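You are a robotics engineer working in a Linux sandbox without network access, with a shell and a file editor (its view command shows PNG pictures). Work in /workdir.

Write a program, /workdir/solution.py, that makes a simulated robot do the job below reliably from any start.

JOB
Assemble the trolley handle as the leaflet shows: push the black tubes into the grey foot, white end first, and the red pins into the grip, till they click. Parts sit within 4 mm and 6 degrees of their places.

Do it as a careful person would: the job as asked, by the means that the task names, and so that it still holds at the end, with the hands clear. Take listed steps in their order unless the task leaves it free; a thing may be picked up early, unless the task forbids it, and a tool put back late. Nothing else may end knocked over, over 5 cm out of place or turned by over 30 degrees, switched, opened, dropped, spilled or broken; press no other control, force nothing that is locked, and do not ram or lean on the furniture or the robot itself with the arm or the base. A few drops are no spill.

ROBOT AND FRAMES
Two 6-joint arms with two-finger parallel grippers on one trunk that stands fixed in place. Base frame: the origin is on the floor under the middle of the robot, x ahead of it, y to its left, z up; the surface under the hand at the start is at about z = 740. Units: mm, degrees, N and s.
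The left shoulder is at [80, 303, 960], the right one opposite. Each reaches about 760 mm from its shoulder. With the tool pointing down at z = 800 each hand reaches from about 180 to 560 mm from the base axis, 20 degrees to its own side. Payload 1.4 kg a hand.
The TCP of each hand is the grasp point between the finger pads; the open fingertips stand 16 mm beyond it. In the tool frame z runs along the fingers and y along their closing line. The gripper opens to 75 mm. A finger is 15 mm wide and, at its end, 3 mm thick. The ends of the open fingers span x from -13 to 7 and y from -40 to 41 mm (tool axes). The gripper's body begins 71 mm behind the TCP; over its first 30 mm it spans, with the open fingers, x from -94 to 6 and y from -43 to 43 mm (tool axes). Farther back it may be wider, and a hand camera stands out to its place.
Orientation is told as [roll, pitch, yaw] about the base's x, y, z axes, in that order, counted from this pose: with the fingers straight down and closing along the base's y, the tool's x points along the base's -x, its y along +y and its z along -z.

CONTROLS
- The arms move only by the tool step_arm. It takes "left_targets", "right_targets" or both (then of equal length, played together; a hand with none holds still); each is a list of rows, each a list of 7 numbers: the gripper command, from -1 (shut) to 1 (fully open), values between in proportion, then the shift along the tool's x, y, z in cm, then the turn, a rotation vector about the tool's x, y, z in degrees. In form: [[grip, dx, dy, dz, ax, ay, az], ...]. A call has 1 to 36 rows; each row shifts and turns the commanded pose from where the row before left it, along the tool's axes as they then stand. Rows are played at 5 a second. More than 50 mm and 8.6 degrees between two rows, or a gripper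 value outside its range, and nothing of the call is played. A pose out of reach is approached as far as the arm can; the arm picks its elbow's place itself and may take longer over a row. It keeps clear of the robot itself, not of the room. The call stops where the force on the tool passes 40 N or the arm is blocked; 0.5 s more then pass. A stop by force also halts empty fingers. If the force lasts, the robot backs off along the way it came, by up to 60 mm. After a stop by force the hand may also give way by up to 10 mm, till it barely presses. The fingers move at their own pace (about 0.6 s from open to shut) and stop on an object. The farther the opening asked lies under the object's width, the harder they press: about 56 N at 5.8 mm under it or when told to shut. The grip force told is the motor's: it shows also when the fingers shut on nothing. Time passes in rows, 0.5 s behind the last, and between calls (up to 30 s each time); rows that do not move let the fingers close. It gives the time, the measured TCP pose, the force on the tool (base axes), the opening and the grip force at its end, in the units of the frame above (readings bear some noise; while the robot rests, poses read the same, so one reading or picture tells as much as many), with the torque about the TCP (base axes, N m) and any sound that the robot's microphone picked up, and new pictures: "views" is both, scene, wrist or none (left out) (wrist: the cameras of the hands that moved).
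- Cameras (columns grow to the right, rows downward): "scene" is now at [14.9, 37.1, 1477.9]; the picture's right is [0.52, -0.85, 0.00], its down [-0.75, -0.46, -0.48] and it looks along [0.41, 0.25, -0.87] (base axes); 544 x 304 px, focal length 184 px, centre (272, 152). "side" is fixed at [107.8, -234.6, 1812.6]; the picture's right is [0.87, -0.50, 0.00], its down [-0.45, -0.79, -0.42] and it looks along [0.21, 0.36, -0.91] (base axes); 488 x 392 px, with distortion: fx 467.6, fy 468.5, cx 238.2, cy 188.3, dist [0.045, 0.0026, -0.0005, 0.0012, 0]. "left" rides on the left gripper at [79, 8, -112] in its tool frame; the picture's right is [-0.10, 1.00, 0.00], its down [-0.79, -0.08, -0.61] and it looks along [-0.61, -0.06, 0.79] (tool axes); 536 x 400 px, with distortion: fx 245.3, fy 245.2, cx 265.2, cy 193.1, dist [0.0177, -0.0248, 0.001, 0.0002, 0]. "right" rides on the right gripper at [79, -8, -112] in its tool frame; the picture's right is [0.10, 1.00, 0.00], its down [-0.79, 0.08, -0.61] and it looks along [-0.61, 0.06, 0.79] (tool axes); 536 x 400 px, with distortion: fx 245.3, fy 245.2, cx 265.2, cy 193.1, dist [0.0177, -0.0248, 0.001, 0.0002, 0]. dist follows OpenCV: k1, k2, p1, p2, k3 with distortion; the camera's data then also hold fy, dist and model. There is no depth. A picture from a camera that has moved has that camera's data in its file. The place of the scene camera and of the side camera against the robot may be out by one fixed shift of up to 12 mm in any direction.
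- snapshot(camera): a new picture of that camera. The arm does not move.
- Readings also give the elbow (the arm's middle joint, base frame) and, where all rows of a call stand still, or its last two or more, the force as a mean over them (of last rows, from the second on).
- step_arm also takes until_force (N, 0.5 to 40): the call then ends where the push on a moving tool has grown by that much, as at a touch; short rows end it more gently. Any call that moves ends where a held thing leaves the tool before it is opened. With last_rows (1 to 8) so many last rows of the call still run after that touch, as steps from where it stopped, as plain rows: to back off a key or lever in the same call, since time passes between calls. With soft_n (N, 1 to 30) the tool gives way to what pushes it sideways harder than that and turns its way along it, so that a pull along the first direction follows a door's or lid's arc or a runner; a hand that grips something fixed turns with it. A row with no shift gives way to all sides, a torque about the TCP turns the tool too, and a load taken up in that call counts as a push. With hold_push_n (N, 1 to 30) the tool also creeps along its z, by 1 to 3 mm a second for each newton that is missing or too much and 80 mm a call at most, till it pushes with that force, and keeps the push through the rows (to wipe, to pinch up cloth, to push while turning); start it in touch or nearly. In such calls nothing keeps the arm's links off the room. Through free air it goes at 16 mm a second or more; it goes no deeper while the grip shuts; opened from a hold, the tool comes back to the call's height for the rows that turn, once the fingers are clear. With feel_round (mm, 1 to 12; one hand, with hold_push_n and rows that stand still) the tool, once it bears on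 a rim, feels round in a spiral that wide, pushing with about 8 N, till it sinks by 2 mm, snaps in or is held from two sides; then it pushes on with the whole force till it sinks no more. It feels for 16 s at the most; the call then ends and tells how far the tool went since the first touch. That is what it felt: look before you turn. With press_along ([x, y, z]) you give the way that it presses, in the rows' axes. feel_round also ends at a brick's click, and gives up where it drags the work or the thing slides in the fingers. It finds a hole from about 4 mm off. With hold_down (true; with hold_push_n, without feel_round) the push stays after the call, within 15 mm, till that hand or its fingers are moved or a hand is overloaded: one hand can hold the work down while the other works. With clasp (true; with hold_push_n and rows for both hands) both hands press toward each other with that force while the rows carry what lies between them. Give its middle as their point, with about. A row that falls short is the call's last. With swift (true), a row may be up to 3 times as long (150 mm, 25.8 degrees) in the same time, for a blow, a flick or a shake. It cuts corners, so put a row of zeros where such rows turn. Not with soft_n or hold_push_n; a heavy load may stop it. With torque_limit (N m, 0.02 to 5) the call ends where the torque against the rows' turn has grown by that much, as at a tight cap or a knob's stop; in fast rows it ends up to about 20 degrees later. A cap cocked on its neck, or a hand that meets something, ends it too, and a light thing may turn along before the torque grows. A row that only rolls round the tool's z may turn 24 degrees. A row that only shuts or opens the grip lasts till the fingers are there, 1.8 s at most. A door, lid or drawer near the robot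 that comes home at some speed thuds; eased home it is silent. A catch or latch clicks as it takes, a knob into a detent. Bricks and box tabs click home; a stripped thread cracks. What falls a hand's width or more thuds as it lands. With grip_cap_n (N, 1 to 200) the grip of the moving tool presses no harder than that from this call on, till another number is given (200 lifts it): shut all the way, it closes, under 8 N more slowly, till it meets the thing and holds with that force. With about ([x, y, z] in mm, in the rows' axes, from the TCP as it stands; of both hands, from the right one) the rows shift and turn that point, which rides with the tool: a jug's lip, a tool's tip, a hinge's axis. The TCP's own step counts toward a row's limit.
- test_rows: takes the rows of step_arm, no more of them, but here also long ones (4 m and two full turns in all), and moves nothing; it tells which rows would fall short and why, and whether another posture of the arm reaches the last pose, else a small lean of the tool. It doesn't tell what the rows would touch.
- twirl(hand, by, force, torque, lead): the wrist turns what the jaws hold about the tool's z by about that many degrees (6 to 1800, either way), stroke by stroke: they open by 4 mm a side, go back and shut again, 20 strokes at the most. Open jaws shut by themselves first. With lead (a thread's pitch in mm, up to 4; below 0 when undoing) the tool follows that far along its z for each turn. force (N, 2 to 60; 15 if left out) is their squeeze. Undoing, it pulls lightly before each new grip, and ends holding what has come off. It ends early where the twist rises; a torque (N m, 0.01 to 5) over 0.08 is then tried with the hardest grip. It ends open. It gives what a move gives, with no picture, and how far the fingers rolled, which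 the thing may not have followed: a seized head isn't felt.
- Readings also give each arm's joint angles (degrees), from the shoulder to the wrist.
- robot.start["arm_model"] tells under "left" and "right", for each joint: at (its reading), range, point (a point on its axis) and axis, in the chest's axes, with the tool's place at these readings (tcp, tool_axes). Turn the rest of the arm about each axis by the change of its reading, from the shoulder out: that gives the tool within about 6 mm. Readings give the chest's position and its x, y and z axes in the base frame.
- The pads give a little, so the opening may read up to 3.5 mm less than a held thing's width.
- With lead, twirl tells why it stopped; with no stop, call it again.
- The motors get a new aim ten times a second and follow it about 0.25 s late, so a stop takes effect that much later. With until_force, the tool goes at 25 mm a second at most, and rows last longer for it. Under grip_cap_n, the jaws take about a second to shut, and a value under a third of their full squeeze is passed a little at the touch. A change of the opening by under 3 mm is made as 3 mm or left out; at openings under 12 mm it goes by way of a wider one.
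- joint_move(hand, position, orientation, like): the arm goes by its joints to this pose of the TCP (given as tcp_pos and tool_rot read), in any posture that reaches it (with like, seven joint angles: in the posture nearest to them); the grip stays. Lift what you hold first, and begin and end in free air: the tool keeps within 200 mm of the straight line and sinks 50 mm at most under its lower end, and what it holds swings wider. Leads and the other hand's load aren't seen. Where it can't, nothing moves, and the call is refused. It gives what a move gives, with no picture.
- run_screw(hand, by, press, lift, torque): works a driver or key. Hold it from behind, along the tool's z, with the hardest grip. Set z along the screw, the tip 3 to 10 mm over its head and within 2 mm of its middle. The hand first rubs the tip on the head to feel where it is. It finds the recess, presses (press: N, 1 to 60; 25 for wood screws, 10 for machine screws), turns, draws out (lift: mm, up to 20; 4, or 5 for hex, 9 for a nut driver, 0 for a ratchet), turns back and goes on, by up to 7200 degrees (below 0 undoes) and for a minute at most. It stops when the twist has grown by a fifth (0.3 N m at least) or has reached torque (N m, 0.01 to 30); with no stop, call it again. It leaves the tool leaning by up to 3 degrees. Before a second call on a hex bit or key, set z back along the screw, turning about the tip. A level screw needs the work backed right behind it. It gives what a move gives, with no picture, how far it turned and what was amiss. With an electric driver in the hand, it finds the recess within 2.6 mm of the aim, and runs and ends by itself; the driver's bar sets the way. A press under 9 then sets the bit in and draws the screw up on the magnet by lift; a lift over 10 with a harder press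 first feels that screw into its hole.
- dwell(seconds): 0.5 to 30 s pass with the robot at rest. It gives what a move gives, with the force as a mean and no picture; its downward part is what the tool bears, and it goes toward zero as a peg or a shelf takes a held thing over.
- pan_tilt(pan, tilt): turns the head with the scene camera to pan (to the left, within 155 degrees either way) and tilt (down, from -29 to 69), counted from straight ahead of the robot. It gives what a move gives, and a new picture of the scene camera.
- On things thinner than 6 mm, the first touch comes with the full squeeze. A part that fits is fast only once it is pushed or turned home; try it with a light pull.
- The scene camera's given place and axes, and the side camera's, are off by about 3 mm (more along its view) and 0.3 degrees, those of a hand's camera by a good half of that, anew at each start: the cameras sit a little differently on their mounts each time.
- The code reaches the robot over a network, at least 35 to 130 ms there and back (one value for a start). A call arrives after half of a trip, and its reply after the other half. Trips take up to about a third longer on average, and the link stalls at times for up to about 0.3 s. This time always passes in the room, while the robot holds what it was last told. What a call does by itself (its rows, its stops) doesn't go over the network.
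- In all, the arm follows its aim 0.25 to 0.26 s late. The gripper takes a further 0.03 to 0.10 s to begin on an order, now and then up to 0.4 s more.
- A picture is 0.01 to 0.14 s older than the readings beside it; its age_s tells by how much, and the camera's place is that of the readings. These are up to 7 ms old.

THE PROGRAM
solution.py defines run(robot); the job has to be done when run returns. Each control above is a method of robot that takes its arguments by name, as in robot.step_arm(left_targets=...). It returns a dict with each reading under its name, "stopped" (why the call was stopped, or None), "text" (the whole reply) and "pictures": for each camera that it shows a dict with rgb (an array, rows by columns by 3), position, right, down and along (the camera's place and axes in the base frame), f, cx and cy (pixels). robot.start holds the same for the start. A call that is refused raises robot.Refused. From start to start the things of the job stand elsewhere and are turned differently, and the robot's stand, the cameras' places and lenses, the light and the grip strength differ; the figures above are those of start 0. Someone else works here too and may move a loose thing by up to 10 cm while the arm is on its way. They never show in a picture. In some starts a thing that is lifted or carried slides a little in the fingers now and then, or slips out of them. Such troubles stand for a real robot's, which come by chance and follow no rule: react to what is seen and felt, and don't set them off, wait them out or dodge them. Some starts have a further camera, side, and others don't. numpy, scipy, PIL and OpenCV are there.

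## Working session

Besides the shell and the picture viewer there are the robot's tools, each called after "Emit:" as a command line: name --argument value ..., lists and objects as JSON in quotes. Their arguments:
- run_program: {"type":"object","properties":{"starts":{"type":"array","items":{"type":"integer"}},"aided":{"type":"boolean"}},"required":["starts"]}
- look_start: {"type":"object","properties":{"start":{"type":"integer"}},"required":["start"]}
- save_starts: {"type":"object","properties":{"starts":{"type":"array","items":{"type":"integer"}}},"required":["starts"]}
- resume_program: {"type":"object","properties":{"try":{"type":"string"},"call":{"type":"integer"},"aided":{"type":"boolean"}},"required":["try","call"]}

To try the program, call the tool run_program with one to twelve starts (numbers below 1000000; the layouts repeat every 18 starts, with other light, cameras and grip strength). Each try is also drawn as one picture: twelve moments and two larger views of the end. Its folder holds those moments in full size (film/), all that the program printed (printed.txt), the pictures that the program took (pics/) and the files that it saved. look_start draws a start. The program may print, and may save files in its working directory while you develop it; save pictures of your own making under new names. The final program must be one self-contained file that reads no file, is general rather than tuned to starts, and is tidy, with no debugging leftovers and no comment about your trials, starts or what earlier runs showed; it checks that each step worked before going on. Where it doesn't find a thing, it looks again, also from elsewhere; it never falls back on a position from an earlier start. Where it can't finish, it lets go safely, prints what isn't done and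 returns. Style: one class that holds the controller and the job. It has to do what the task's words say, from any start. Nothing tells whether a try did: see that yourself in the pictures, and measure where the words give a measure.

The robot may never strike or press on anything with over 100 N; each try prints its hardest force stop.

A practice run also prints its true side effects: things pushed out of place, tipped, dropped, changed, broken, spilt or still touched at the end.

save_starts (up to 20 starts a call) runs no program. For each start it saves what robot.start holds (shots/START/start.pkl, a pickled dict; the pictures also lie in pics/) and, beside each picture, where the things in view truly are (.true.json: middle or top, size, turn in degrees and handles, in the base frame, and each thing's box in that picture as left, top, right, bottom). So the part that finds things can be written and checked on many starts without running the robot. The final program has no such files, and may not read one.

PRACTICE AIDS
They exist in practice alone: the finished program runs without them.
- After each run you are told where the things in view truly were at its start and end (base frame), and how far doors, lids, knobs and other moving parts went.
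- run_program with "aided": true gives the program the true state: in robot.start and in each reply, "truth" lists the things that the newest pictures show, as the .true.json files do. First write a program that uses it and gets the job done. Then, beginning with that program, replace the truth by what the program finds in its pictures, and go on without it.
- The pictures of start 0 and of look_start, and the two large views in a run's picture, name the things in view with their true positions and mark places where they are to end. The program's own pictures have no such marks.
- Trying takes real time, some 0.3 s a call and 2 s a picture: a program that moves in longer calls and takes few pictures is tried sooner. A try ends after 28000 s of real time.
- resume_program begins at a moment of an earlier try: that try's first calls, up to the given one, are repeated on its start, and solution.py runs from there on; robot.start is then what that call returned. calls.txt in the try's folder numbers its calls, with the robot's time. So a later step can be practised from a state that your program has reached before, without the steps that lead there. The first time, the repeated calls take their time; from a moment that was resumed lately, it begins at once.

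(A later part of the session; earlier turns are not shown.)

```bash
cd /workdir; python3 -c "
import cv2,numpy as np
def pad(i,H=400,W=544):
    o=np.zeros((H,W,3),np.uint8);o[:i.shape[0],:i.shape[1]]=i;return o
ims=[pad(cv2.imread(f'shots/17/pics/000_{c}.png')) for c in ['scene','side','left','right']]
cv2.imwrite('tmp/a.png',cv2.resize(np.vstack([np.hstack(ims[:2]),np.hstack(ims[2:])]),None,fx=1.5,fy=1.5,interpolation=cv2.INTER_CUBIC))
import pickle
for i in range(18):
    s=pickle.load(open(f'shots/{i}/start.pkl','rb'))
    print(i,[(c,p['rgb'].shape[:2],p['f'],p['cx'],p['cy']) for c,p in s['pictures'].items()], s['pictures']['side']['position'],s['pictures']['scene']['position'])
"; cat shots/17/pics/000_scene.true.json
```

```text
0 [('scene', (304, 544), 184.5, 272.0, 152.0), ('right', (400, 536), 245.3, 265.2, 193.1), ('left', (400, 536), 245.3, 265.2, 193.1), ('side', (392, 488), 467.6, 238.2, 188.3)] [ 107.8 -234.6 1812.6] [  14.9   37.1 1477.9]
1 [('scene', (304, 544), 185.0, 272.0, 152.0), ('right', (400, 536), 245.3, 265.2, 193.1), ('left', (400, 536), 245.3, 265.2, 193.1), ('side', (392, 488), 538.9, 238.2, 188.3)] [ 412.8  330.1 2163.5] [  13.    31.5 1474. ]
2 [('scene', (304, 544), 223.3, 272.0, 152.0), ('right', (400, 536), 245.3, 265.2, 193.1), ('left', (400, 536), 245.3, 265.2, 193.1), ('side', (392, 488), 328.1, 238.2, 188.3)] [ 525.6 -169.6 1910.7] [ 2.7000e+01 -3.0000e-01  1.4795e+03]
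3 [('scene', (304, 544), 204.7, 272.0, 152.0), ('right', (400, 536), 245.3, 265.2, 193.1), ('left', (400, 536), 245.3, 265.2, 193.1), ('side', (392, 488), 406.7, 238.2, 188.3)] [ 206.4  -38.8 1884. ] [  27.2   11.5 1480.6]
4 [('scene', (304, 544), 191.1, 272.0, 152.0), ('right', (400, 536), 245.3, 265.2, 193.1), ('left', (400, 536), 245.3, 265.2, 193.1), ('side', (392, 488), 403.8, 238.2, 188.3)] [ 204.4   62.3 1856.2] [  24.9  -11.4 1478.3]
5 [('scene', (304, 544), 229.1, 272.0, 152.0), ('right', (400, 536), 245.3, 265.2, 193.1), ('left', (400, 536), 245.3, 265.2, 193.1), ('side', (392, 488), 391.3, 238.2, 188.3)] [ 457.9  -93.2 1863.4] [  20.     8.8 1473.8]
6 [('scene', (304, 544), 192.1, 272.0, 152.0), ('right', (400, 536), 245.3, 265.2, 193.1), ('left', (400, 536), 245.3, 265.2, 193.1), ('side', (392, 488), 472.5, 238.2, 188.3)] [ 581.5 -243.8 1791.1] [  36.9    2.6 1490.6]
7 [('scene', (304, 544), 196.7, 272.0, 152.0), ('right', (400, 536), 245.3, 265.2, 193.1), ('left', (400, 536), 245.3, 265.2, 193.1), ('side', (392, 488), 500.5, 238.2, 188.3)] [  34.5  384.7 1837.5] [  11.7   26.3 1471.3]
8 [('scene', (304, 544), 212.2, 272.0, 152.0), ('right', (400, 536), 245.3, 265.2, 193.1), ('left', (400, 536), 245.3, 265.2, 193.1), ('side', (392, 488), 402.4, 238.2, 188.3)] [ 150.5 -341.9 1843. ] [  23.9   -5.1 1476.7]
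9 [('scene', (304, 544), 192.6, 272.0, 152.0), ('right', (400, 536), 245.3, 265.2, 193.1), ('left', (400, 536), 245.3, 265.2, 193.1), ('side', (392, 488), 411.0, 238.2, 188.3)] [ 172.9  138.4 1843.9] [  25.1   -4.8 1477.8]
10 [('scene', (304, 544), 192.6, 272.0, 152.0), ('right', (400, 536), 245.3, 265.2, 193.1), ('left', (400, 536), 245.3, 265.2, 193.1), ('side', (392, 488), 529.1, 238.2, 188.3)] [ 174.8 -267.1 1806.1] [  12.7   33.  1474.4]
11 [('scene', (304, 544), 210.6, 272.0, 152.0), ('right', (400, 536), 245.3, 265.2, 193.1), ('left', (400, 536), 245.3, 265.2, 193.1), ('side', (392, 488), 539.2, 238.2, 188.3)] [  44.5  374.6 2141.3] [2.5200e+01 1.0000e-01 1.4779e+03]
12 [('scene', (304, 544), 186.0, 272.0, 152.0), ('right', (400, 536), 245.3, 265.2, 193.1), ('left', (400, 536), 245.3, 265.2, 193.1), ('side', (392, 488), 434.7, 238.2, 188.3)] [ 619.9  -21.9 1898.8] [  37.5   -3.6 1491.3]
13 [('scene', (304, 544), 229.2, 272.0, 152.0), ('right', (400, 536), 245.3, 265.2, 193.1), ('left', (400, 536), 245.3, 265.2, 193.1), ('side', (392, 488), 414.4, 238.2, 188.3)] [ 637.5  220.1 1827. ] [  23.    13.5 1477.1]
14 [('scene', (304, 544), 205.9, 272.0, 152.0), ('right', (400, 536), 245.3, 265.2, 193.1), ('left', (400, 536), 245.3, 265.2, 193.1), ('side', (392, 488), 449.9, 238.2, 188.3)] [ 138.1  335.6 1897.6] [  32.1    7.4 1485.2]
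15 [('scene', (304, 544), 184.7, 272.0, 152.0), ('right', (400, 536), 245.3, 265.2, 193.1), ('left', (400, 536), 245.3, 265.2, 193.1), ('side', (392, 488), 385.0, 238.2, 188.3)] [ 454.1  442.  1796.6] [  18.7    8.1 1472.7]
16 [('scene', (304, 544), 236.1, 272.0, 152.0), ('right', (400, 536), 245.3, 265.2, 193.1), ('left', (400, 536), 245.3, 265.2, 193.1), ('side', (392, 488), 410.3, 238.2, 188.3)] [ 704.    46.6 1799.6] [  23.9   -3.7 1476.7]
17 [('scene', (304, 544), 192.6, 272.0, 152.0), ('right', (400, 536), 245.3, 265.2, 193.1), ('left', (400, 536), 245.3, 265.2, 193.1), ('side', (392, 488), 461.8, 238.2, 188.3)] [ 233.8  302.9 1878.4] [  10.6  -22.9 1469.6]
{"time_s": 0.0, "things": [{"name": "handle foot", "centre": [687.0, 54.0, 753.0], "size": [176.0, 26.0, 40.0], "yaw": -26.0, "tilt": 90, "foot_top_z": [740.0, 766.0], "box": [192, 72, 210, 106]}, {"name": "guide bezel", "centre": [781.0, 163.0, 753.0], "size": [168.0, 26.0, 30.0], "yaw": -68.0, "tilt": 90, "foot_top_z": [740.0, 766.0], "box": [155, 67, 192, 94]}, {"name": "inner tube", "centre": [247.0, -85.0, 747.0], "size": [21.0, 13.0, 270.0], "yaw": -38.0, "tilt": 90, "foot_top_z": [740.0, 753.0], "box": [231, 151, 291, 170]}, {"name": "inner tube", "centre": [332.0, -188.0, 747.0], "size": [21.0, 13.0, 270.0], "yaw": -59.0, "tilt": 90, "foot_top_z": [740.0, 753.0], "box": [253, 117, 309, 156]}, {"name": "hand grip", "centre": [278.0, -545.0, 753.0], "size": [81.0, 161.0, 26.0], "yaw": -36.0, "tilt": 0, "foot_top_z": [740.0, 766.0], "box": [341, 106, 353, 125]}, {"name": "outer tube", "centre": [513.0, 173.0, 749.0], "size": [26.0, 18.0, 230.0], "yaw": -51.0, "tilt": 90, "foot_top_z": [740.0, 758.0], "box": [161, 114, 209, 144]}, {"name": "outer tube", "centre": [602.0, 176.0, 749.0], "size": [26.0, 18.0, 230.0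], "yaw": -45.0, "tilt": 90, "foot_top_z": [740.0, 758.0], "box": [155, 100, 204, 124]}, {"name": "lock pin", "centre": [538.0, -194.0, 748.0], "size": [15.0, 15.0, 31.0], "yaw": 140.0, "tilt": 93, "foot_top_z": [740.0, 756.0]}, {"name": "lock pin", "centre": [416.0, -220.0, 748.0], "size": [15.0, 15.0, 31.0], "yaw": -164.0, "tilt": 93, "foot_top_z": [740.0, 756.0]}, {"name": "leaflet", "centre": [728.0, -265.0, 873.0], "size": [420.0, 193.0, 265.0], "yaw": -140.0, "tilt": 0, "foot_top_z": [740.0, 1005.0], "box": [217, 0, 311, 94]}]}
```

View /workdir/tmp/a.png

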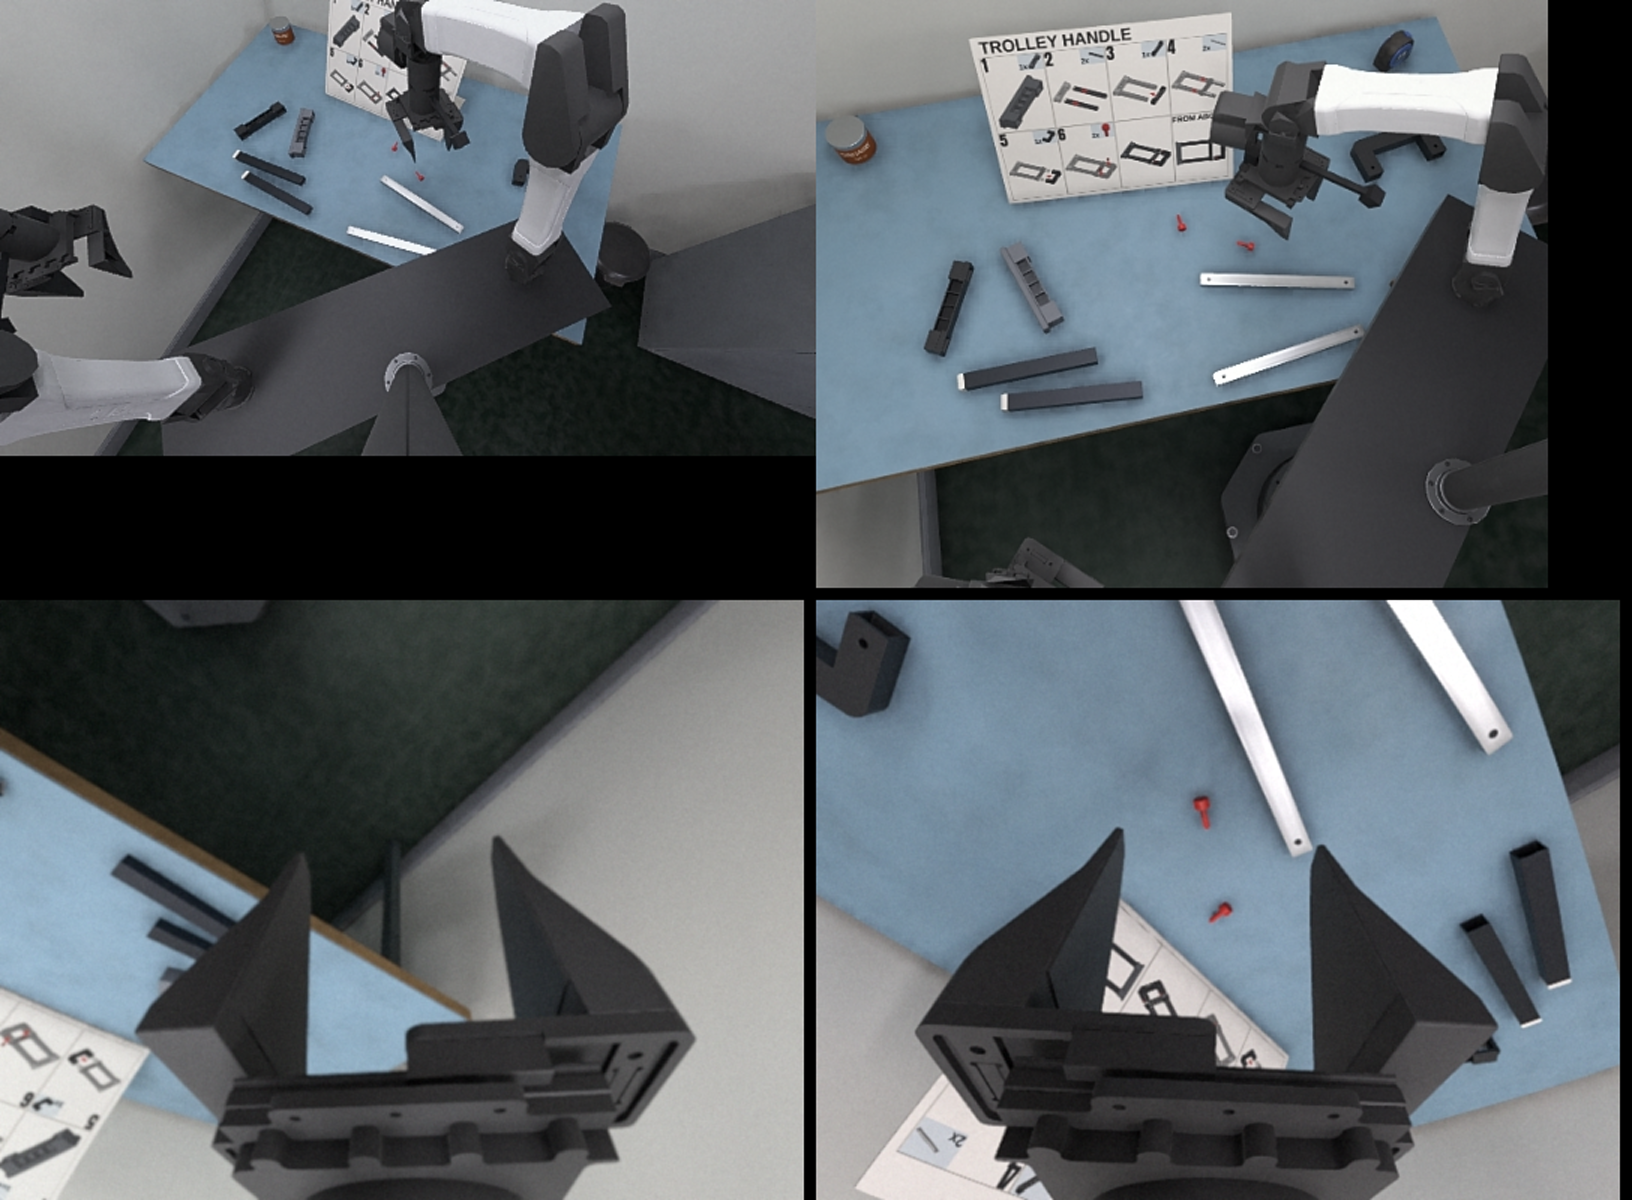

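```bash
mkdir -p /workdir/dev; cd /workdir; cat > dev/base0.py <<'E'
import numpy as np, cv2, pickle, time
from scipy.spatial.transform import Rotation as Rot
np.set_printoptions(precision=1, suppress=True, linewidth=200)
R0 = np.diag([-1., 1., -1.])
def rpy(r): return Rot.from_euler('xyz', r, degrees=True).as_matrix() @ R0
def to_rpy(R): return Rot.from_matrix(R @ R0.T).as_euler('xyz', degrees=True)
class X:
    def __init__(s, robot):
        s.r = robot; s.last = robot.start
        s.cmd = {h: s.pose(h) for h in ('left', 'right')}
        s.grip = {'left': 1., 'right': 1.}
        s.log = []
    def pose(s, h): return np.array(s.last[h + '_tcp_pos'], float), rpy(s.last[h + '_tool_rot'])
    def rows(s, h, p, R, step=30, ang=7, n=None, grip=None):
        p0, R0_ = s.cmd[h]
        rv = Rot.from_matrix(R0_.T @ R).as_rotvec()
        n = n or max(1, int(np.ceil(max(np.linalg.norm(p - p0) / step, np.degrees(np.linalg.norm(rv)) / ang))))
        out = []; Rc = R0_
        g = s.grip[h] if grip is None else grip
        for i in range(n):
            out.append([g, *(Rc.T @ (p - p0) / n / 10), *np.degrees(rv / n)])
            Rc = Rc @ Rot.from_rotvec(rv / n).as_matrix()
        return [[float(v) for v in r] for r in out]
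    def go(s, h, p, r=(0, 0, 0), views='none', step=30, grip=None, hold=0, n=None, **kw):
        p = np.array(p, float); R = rpy(r) if np.ndim(r) == 1 else r
        rows = s.rows(h, p, R, step=step, grip=grip, n=n)
        if grip is not None: s.grip[h] = grip
        rows += [[s.grip[h], 0, 0, 0, 0, 0, 0]] * hold
        s.last = s.r.step_arm(**{h + '_targets': rows}, views=views, **kw)
        s.cmd[h] = (p, R)
        s.show(h)
        s.log.append(s.last)
        return s.last
    def show(s, h):
        p, R = s.pose(h); pc, Rc = s.cmd[h]
        print(f"{s.last['clock']:.1f}", h, 'cmd', pc, to_rpy(Rc), 'err', p - pc, np.degrees(Rot.from_matrix(R @ Rc.T).as_rotvec()), 'F', s.last[h + '_ft_force'], 'w', s.last[h + '_gripper_width'], 'q', s.last[h + '_joint angles'], s.last['stopped'])
    def save(s): pickle.dump(s.log, open('log.pkl', 'wb'))
E
cat dev/base0.py - > solution.py <<'E'
def run(robot):
    x = X(robot)
    print(robot.start.keys()); print(robot.start['truth'])
    p, R = x.cmd['left']
    for i in range(3): x.go('left', p, R)
    print(x.last['text'])
    x.go('left', [430, 100, 960], [0, -30, 0])
    x.go('left', [460, 100, 930], [0, -45, -10], views='wrist')
    print(x.last['text']); print(x.last['truth'])
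    x.go('left', [520, 110, 930], [0, -45, -10], views='wrist')
    x.go('left', [480, 330, 860], [0, 0, 0])
    x.go('left', [480, 340, 800], [0, 0, 0], views='wrist')
    x.go('left', [450, 340, 790], [0, 0, 60], views='wrist')
    x.go('left', [450, 340, 790], [0, 0, -90], views='wrist')
    x.go('left', [420, 470, 790], [0, 0, -90], views='wrist')
    x.go('left', [450, 470, 790], [0, 0, 0], views='wrist')
    x.go('left', [420, 470, 790], [0, 0, 70], views='wrist')
    x.go('left', [270, 370, 790], [0, 0, -90], views='wrist')
    x.go('left', [270, 150, 790], [0, 0, 0], views='wrist')
    x.go('left', [270, 150, 790], [0, 0, 50], views='wrist')
    x.go('left', [420, 60, 790], [0, 0, 0], views='wrist')
    x.go('right', [300, -315, 790], [0, 0, 0], views='wrist')
    x.go('right', [420, -194, 770], [0, 0, 30], views='wrist')
    x.go('right', [270, -180, 780], [0, 0, 90], views='wrist')
    x.save()
E
```

```text
(no output)
```

Emit:
run_program --starts '[0]' --aided true

```text
start 0: the program ran to its end; ended at 45 s after 20 calls; force stops 0; side effects: none; picture: runs/004_start0/film.png
truly, at the start (base frame, mm): handle foot middle [447.0, 342.0, 753.0], turned -30.0 degrees; guide bezel middle [420.0, 470.0, 753.0], turned -15.0 degrees; inner tube middle [224.0, -28.0, 747.0], turned 4.0 degrees; inner tube middle [300.0, -51.0, 747.0], turned -4.0 degrees; hand grip middle [427.0, 50.0, 753.0], turned 79.0 degrees; outer tube middle [232.0, 252.0, 749.0], turned -1.0 degrees; outer tube middle [289.0, 264.0, 749.0], turned 4.0 degrees; lock pin middle [417.0, -194.0, 748.0], turned -60.0 degrees; lock pin middle [506.0, -32.0, 748.0], turned -4.0 degrees; pin block middle [278.0, -315.0, 750.0], turned -90.0 degrees
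truly, at the end (base frame, mm): handle foot middle [447.0, 342.0, 753.0], turned -30.0 degrees; guide bezel middle [420.0, 470.0, 753.0], turned -15.0 degrees; inner tube middle [224.0, -28.0, 747.0], turned 4.0 degrees; inner tube middle [300.0, -51.0, 747.0], turned -4.0 degrees; hand grip middle [427.0, 50.0, 753.0], turned 79.0 degrees; outer tube middle [232.0, 252.0, 749.0], turned -1.0 degrees; outer tube middle [289.0, 264.0, 749.0], turned 4.0 degrees; lock pin middle [417.0, -194.0, 748.0], turned -60.0 degrees; lock pin middle [506.0, -32.0, 748.0], turned -4.0 degrees; pin block middle [278.0, -315.0, 750.0], turned -90.0 degrees; leaflet middle [702.0, 114.0, 873.0], turned -91.0 degrees
114.0, 873.0], 'size': [420.0, 193.0, 265.0], 'yaw': -91.0, 'tilt': 0, 'foot_top_z': [740.0, 1005.0]}]
7.3 left cmd [520. 110. 930.] [ -0. -45. -10.] err [-1.7  0.3  1.6] [ 0.1 -0.2  0.4] F [-3.0, 0.7, -0.9] w 75.0 q [25.2, 21.9, 0.0, 98.4, 15.6, 101.1, 11.1] None
9.5 left cmd [480. 330. 860.] [0. 0. 0.] err [-2.3  0.7  2.4] [ 0.2 -0.2  0.2] F [-4.4, -0.7, -0.8] w 75.0 q [-3.8, 46.8, 0.0, 65.5, 67.5, 90.1, -3.5] None
10.7 left cmd [480. 340. 800.] [0. 0. 0.] err [ 2.3 -0.6  6.4] [ 0.2 -0.6  0.3] F [1.2, 0.4, 0.4] w 75.0 q [-4.8, 51.1, 0.0, 70.8, 57.5, 90.1, -4.5] None
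13.1 left cmd [450. 340. 790.] [ 0.  0. 60.] err [-1.9 -0.7 -3.9] [-0.1  0.8 -0.4] F [2.1, 0.7, 0.1] w 75.0 q [-10.7, 43.6, 0.0, 89.9, 47.2, 90.1, 49.0] None
18.1 left cmd [450. 340. 790.] [  0.   0. -90.] err [-2.5  1.7 -3.5] [-0.   0.7  0.8] F [2.2, 0.4, -0.1] w 75.0 q [0.3, 37.9, 0.0, 100.0, 42.8, 90.0, -88.9] None
19.7 left cmd [420. 470. 790.] [  0.   0. -90.] err [-3.9 -0.3 -3.6] [-0.   0.6  0.4] F [-0.4, -1.0, 0.1] w 75.0 q [-19.3, 36.0, 0.0, 103.4, 41.1, 90.1, -108.9] None
22.9 left cmd [450. 470. 790.] [0. 0. 0.] err [-1.  -1.4  2.8] [ 0.2 -0.3 -0.5] F [-2.3, -1.8, 0.6] w 75.0 q [-21.2, 51.8, 0.0, 72.9, 54.9, 90.1, -21.7] None
25.8 left cmd [420. 470. 790.] [ 0.  0. 70.] err [-1.9 -1.7 -4. ] [-0.2  0.6 -0.5] F [-0.7, -0.7, 0.8] w 75.0 q [-29.2, 45.5, 0.0, 86.4, 48.7, 90.1, 40.3] None
31.1 left cmd [270. 370. 790.] [  0.   0. -90.] err [-0.5  0.4 -0.1] [-0.1  0.1  0.2] F [0.2, 0.0, -0.5] w 75.0 q [-7.2, 6.2, 0.0, 147.3, 26.6, 89.9, -97.0] None
34.3 left cmd [270. 150. 790.] [0. 0. 0.] err [-1.7  2.3  1.1] [-0.3 -0.1 -0.3] F [-1.2, 0.1, 0.3] w 75.0 q [30.2, 20.2, 0.0, 127.9, 31.7, 89.7, 29.9] None
36.5 left cmd [270. 150. 790.] [ 0.  0. 50.] err [-1.2  0.  -1.2] [-0.   0.3 -0.5] F [2.0, -1.9, -1.6] w 75.0 q [26.0, 16.2, 0.0, 134.6, 29.5, 89.8, 75.5] None
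38.7 left cmd [420.  60. 790.] [0. 0. 0.] err [-0.7  0.2  4. ] [-0.4 -0.5  0.4] F [-2.3, 1.6, 0.6] w 75.0 q [30.7, 52.4, 0.0, 71.3, 55.6, 90.0, 31.1] None
40.5 right cmd [ 300. -315.  790.] [0. 0. 0.] err [ 3.9 -1.6  3.8] [-0.2 -0.8  0.1] F [1.0, -0.1, 0.5] w 75.0 q [-3.2, 18.5, 0.0, 129.4, 31.3, 90.1, -3.3] None
42.3 right cmd [ 420. -194.  770.] [ 0.  0. 30.] err [-0.4 -1.5  3. ] [ 0.5 -0.3 -0.6] F [-3.8, -1.1, 0.6] w 75.0 q [17.4, 44.0, 0.0, 92.4, 43.2, 89.6, -11.9] None
44.8 right cmd [ 270. -180.  780.] [ 0.  0. 90.] err [-0.4 -0.4 -1.8] [-0.4  0.6 -0.6] F [1.6, 1.3, -1.2] w 75.0 q [37.9, 18.8, 0.0, 134.3, 27.6, 89.9, -51.6] None
```

```bash
cd /workdir/runs/004_start0; ls . pics film; head -c 5000 printed.txt; cat calls.txt | head -8
```

```text
.:
calls.txt
film
film.png
log.pkl
pics
printed.txt
solution.py

film:
00_0s.png
01_6s.png
02_6s.png
03_13s.png
04_20s.png
05_26s.png
06_26s.png
07_31s.png
08_36s.png
09_42s.png
10_42s.png
11_45s.png

pics:
000_left.json
000_left.png
000_right.json
000_right.png
000_scene.json
000_scene.png
000_side.json
000_side.png
005_left.json
005_left.png
007_left.json
007_left.png
009_left.json
009_left.png
010_left.json
010_left.png
012_left.json
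012_left.png
013_left.json
013_left.png
015_left.json
015_left.png
016_left.json
016_left.png
018_left.json
018_left.png
020_left.json
020_left.png
021_left.json
021_left.png
023_left.json
023_left.png
024_right.json
024_right.png
025_right.json
025_right.png
027_right.json
027_right.png
dict_keys(['stopped', 'text', 'clock', 'left_tcp_pos', 'left_tool_rot', 'left_ft_force', 'left_torque', 'left_gripper_width', 'left_grasp_force', 'left_joint angles', 'left_elbow', 'right_tcp_pos', 'right_tool_rot', 'right_ft_force', 'right_torque', 'right_gripper_width', 'right_grasp_force', 'right_joint angles', 'right_elbow', 'chest position', 'chest axes', 'head pan, tilt', 'truth', 'pictures', 'arm_model'])
[{'name': 'handle foot', 'centre': [447.0, 342.0, 753.0], 'size': [176.0, 26.0, 40.0], 'yaw': -30.0, 'tilt': 90, 'foot_top_z': [740.0, 766.0]}, {'name': 'guide bezel', 'centre': [420.0, 470.0, 753.0], 'size': [168.0, 26.0, 30.0], 'yaw': -15.0, 'tilt': 90, 'foot_top_z': [740.0, 766.0]}, {'name': 'inner tube', 'centre': [224.0, -28.0, 747.0], 'size': [21.0, 13.0, 270.0], 'yaw': 4.0, 'tilt': 90, 'foot_top_z': [740.0, 753.0]}, {'name': 'inner tube', 'centre': [300.0, -51.0, 747.0], 'size': [21.0, 13.0, 270.0], 'yaw': -4.0, 'tilt': 90, 'foot_top_z': [740.0, 753.0]}, {'name': 'hand grip', 'centre': [427.0, 50.0, 753.0], 'size': [81.0, 161.0, 26.0], 'yaw': 79.0, 'tilt': 0, 'foot_top_z': [740.0, 766.0]}, {'name': 'outer tube', 'centre': [232.0, 252.0, 749.0], 'size': [26.0, 18.0, 230.0], 'yaw': -1.0, 'tilt': 90, 'foot_top_z': [740.0, 758.0]}, {'name': 'outer tube', 'centre': [289.0, 264.0, 749.0], 'size': [26.0, 18.0, 230.0], 'yaw': 4.0, 'tilt': 90, 'foot_top_z': [740.0, 758.0]}, {'name': 'lock pin', 'centre': [417.0, -194.0, 748.0], 'size': [15.0, 15.0, 31.0], 'yaw': -60.0, 'tilt': 93,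 'foot_top_z': [740.0, 756.0]}, {'name': 'lock pin', 'centre': [506.0, -32.0, 748.0], 'size': [15.0, 15.0, 31.0], 'yaw': -4.0, 'tilt': 93, 'foot_top_z': [740.0, 756.0]}, {'name': 'pin block', 'centre': [278.0, -315.0, 750.0], 'size': [44.0, 96.0, 20.0], 'yaw': -90.0, 'tilt': 0, 'foot_top_z': [740.0, 760.0]}]
0.8 left cmd [ 316.3  350.3 1025.4] [ 0.3  1.  -0.4] err [-0.1  0.1  0. ] [ 0.1 -0.  -0. ] F [0.4, 0.8, -0.2] w 75.0 q [-9.2, 8.7, 0.0, 85.0, 87.2, 90.5, -9.6] None
1.6 left cmd [ 316.3  350.3 1025.4] [ 0.3  1.  -0.4] err [-0.1  0.1  0. ] [ 0.1 -0.  -0. ] F [0.2, -0.3, -0.2] w 75.0 q [-9.2, 8.7, 0.0, 85.0, 87.2, 90.5, -9.6] None
2.4 left cmd [ 316.3  350.3 1025.4] [ 0.3  1.  -0.4] err [-0.1  0.1  0. ] [ 0.1 -0.  -0. ] F [0.4, 0.3, -0.9] w 75.0 q [-9.2, 8.7, 0.0, 85.0, 87.2, 90.5, -9.6] None
clock: 2.4
left_tcp_pos: [316.2, 350.4, 1025.4]
left_tool_rot: [0.4, 1.0, -0.4]
left_ft_force: [0.4, 0.3, -0.9]
left_mean force: [0.1, -0.13, 0.17]
left_torque: [0.0, 0.01, -0.03]
left_gripper_width: 75.0
left_grasp_force: 0.1
left_joint angles: [-9.2, 8.7, 0.0, 85.0, 87.2, 90.5, -9.6]
left_elbow: [119.0, 309.9, 1220.9]
right_tcp_pos: [308.4, -375.2, 959.1]
right_tool_rot: [-0.6, 0.4, -0.3]
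right_ft_force: [0.2, 1.3, 0.1]
right_mean force: [0.28, -0.07, 0.11]
right_torque: [0.01, 0.02, -0.03]
right_gripper_width: 75.0
right_grasp_force: 0.0
right_joint angles: [-14.1, 6.9, 0.0, 102.0, 71.3, 90.7, -13.8]
right_elbow: [110.0, -313.0, 1221.8]
left joints allow a turn about the tool's z of: [110.0, -130.0]
chest position: [0.0, -0.0, 960.0]
chest axes: [[1.0, 0.0, 0.0], [0.0, 1.0, 0.0], [0.0, 0.0, 1.0]]
head pan, tilt: [31.4, 61.0]
4.9 left cmd [430. 100. 960.] [  0. -30.   0.] err [-4.   1.9  0. ] [ 0.2  0.6 -0.1] F [-1.0, 1.3, -1.0] w 75.0 q [31.6, 16.6, 0.0, 91.6, 46.2, 104.9, 28.0] None
6.1 left cmd [460. 100. 930.] [ -0. -45. -10.] err [-0.1 -1.7 -3.2] [0.4 0.7 0.2] F [1.7, -2.8, 1.0] w 75.0 q [30.7, 13.4, 0.0, 110.1, 14.2, 104.6, 15.1] None
clock: 6.1
left_tcp_pos: [459.9, 98.3, 926.8]
left_tool_rot: [0.4, -44.2, -10.1]
left_ft_force: [1.7, -2.8, 1.0]
left_torque: [-0.01, 0.08, 0.04]
left_gripper_width: 75.0
left_grasp_force: 0.0
left_joint angles: [30.7, 13.4, 0.0, 110.1, 14.2, 104.6, 15.1]
left_elbow: [130.0, 258.0, 1216.9]
right_tcp_pos: [308.3, -375.3, 959.1]
right_tool_rot: [-0.6, 0.4, -0.3]
right_ft_force: [0.1, 0.5, 0.2]
right_torque: [-0.01, 0.0, -0.01]
right_gripper_width: 75.0
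right_grasp_force: 0.0
right_joint angles: [-14.1, 6.9, 0.0, 102.0, 71.3, 90.7, -13.8]
right_elbow: [110.0, -313.0, 1221.8]
left joints allow a turn about the tool's z of: [130.0, -100.0]
chest position: [0.0, -0.0, 960.0]
chest axes: [[1.0, 0.0, 0.0], [0.0, 1.0, 0.0], [0.0, 0.0, 1.0]]
head pan, tilt: [31.4, 61.0]
[{'name': 'handle foot', 'centre': [447.0, 342.0, 753.0], 'size': [176.0, 26.0, 40.0], 'yaw': -30.0, 'tilt': 90, 'foot_top_z': [740.0, 766.0]}, {'name': 'guide bezel', 'centre': [420.0, 470.0, 753.0], 'size': [168.0, 26.0, 30.0], 'yaw': -15.0, 'tilt': 90, 'foot_top_z': [740.0, 766.0]}, {'name': 'inner tube', 'centre': [224.0, -28.0, 747.0], 'size': [21.0, 13.0, 270.0], 'yaw': 4.0, 'tilt': 90, 'foot_top_z': [740.0, 753.0]}, {'name': 'inner tube', 'centre': [300.0, -51.0, 747.0], 'size': [21.0, 13.0, 270.0], 'yaw': -4.0, 'tilt': 90, 'foot_top_z': [740.0, 753.0]}, {'name': 'hand grip', 'centre': [427.0, 50.0, 753.0], 'size': [81.0, 161.0, 26.0], 'yaw': 79.0, 'tilt': 0, 'foot_top_z': [740.0, 766.0]}, {'name': 'outer tube', 'centre': [232.0, 252.1 0.8 s step_arm
2 1.6 s step_arm
3 2.4 s step_arm
4 4.9 s step_arm
5 6.1 s step_arm
6 7.3 s step_arm
7 9.5 s step_arm
8 10.7 s step_arm
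```

```bash
cd /workdir; cat > dev/sheet.py <<'E'
import sys,cv2,numpy as np,glob,os
# usage: sheet.py out cols scale [rot] files...
out=sys.argv[1];cols=int(sys.argv[2]);sc=float(sys.argv[3]);fs=sys.argv[4:]
crop=None
if fs[0].startswith('crop='): crop=[int(v) for v in fs[0][5:].split(',')];fs=fs[1:]
ims=[]
for f in fs:
    i=cv2.imread(f)
    if crop: i=i[crop[1]:crop[3],crop[0]:crop[2]]
    g=float(os.environ.get('G',1))
    if g!=1: i=(255*(i/255.)**g).astype(np.uint8)
    if os.environ.get('ROT'): i=i[::-1,::-1]
    i=cv2.resize(i,None,fx=sc,fy=sc,interpolation=cv2.INTER_CUBIC if sc>1 else cv2.INTER_AREA)
    cv2.putText(i,os.path.basename(f)[:-4] if not os.environ.get('FULL') else f[-40:],(3,14),0,0.5,(0,255,255),1)
    ims.append(i)
H=max(i.shape[0] for i in ims);W=max(i.shape[1] for i in ims)
def pad(i):
    o=np.zeros((H,W,3),np.uint8);o[:i.shape[0],:i.shape[1]]=i;return o
ims=[pad(i) for i in ims]
while len(ims)%cols: ims.append(np.zeros((H,W,3),np.uint8))
cv2.imwrite(out,np.vstack([np.hstack(ims[r:r+cols]) for r in range(0,len(ims),cols)]))
E
P=runs/004_start0/pics; ROT=1 python3 dev/sheet.py tmp/a.png 2 1.6 $P/005_left.png $P/007_left.png;  G=0.7 python3 dev/sheet.py tmp/b.png 3 1.1 $P/009_left.png $P/01[02356]_left.png; G=0.7 python3 dev/sheet.py tmp/c.png 3 1.1 $P/018_left.png $P/02*.png
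```

```text
(no output)
```

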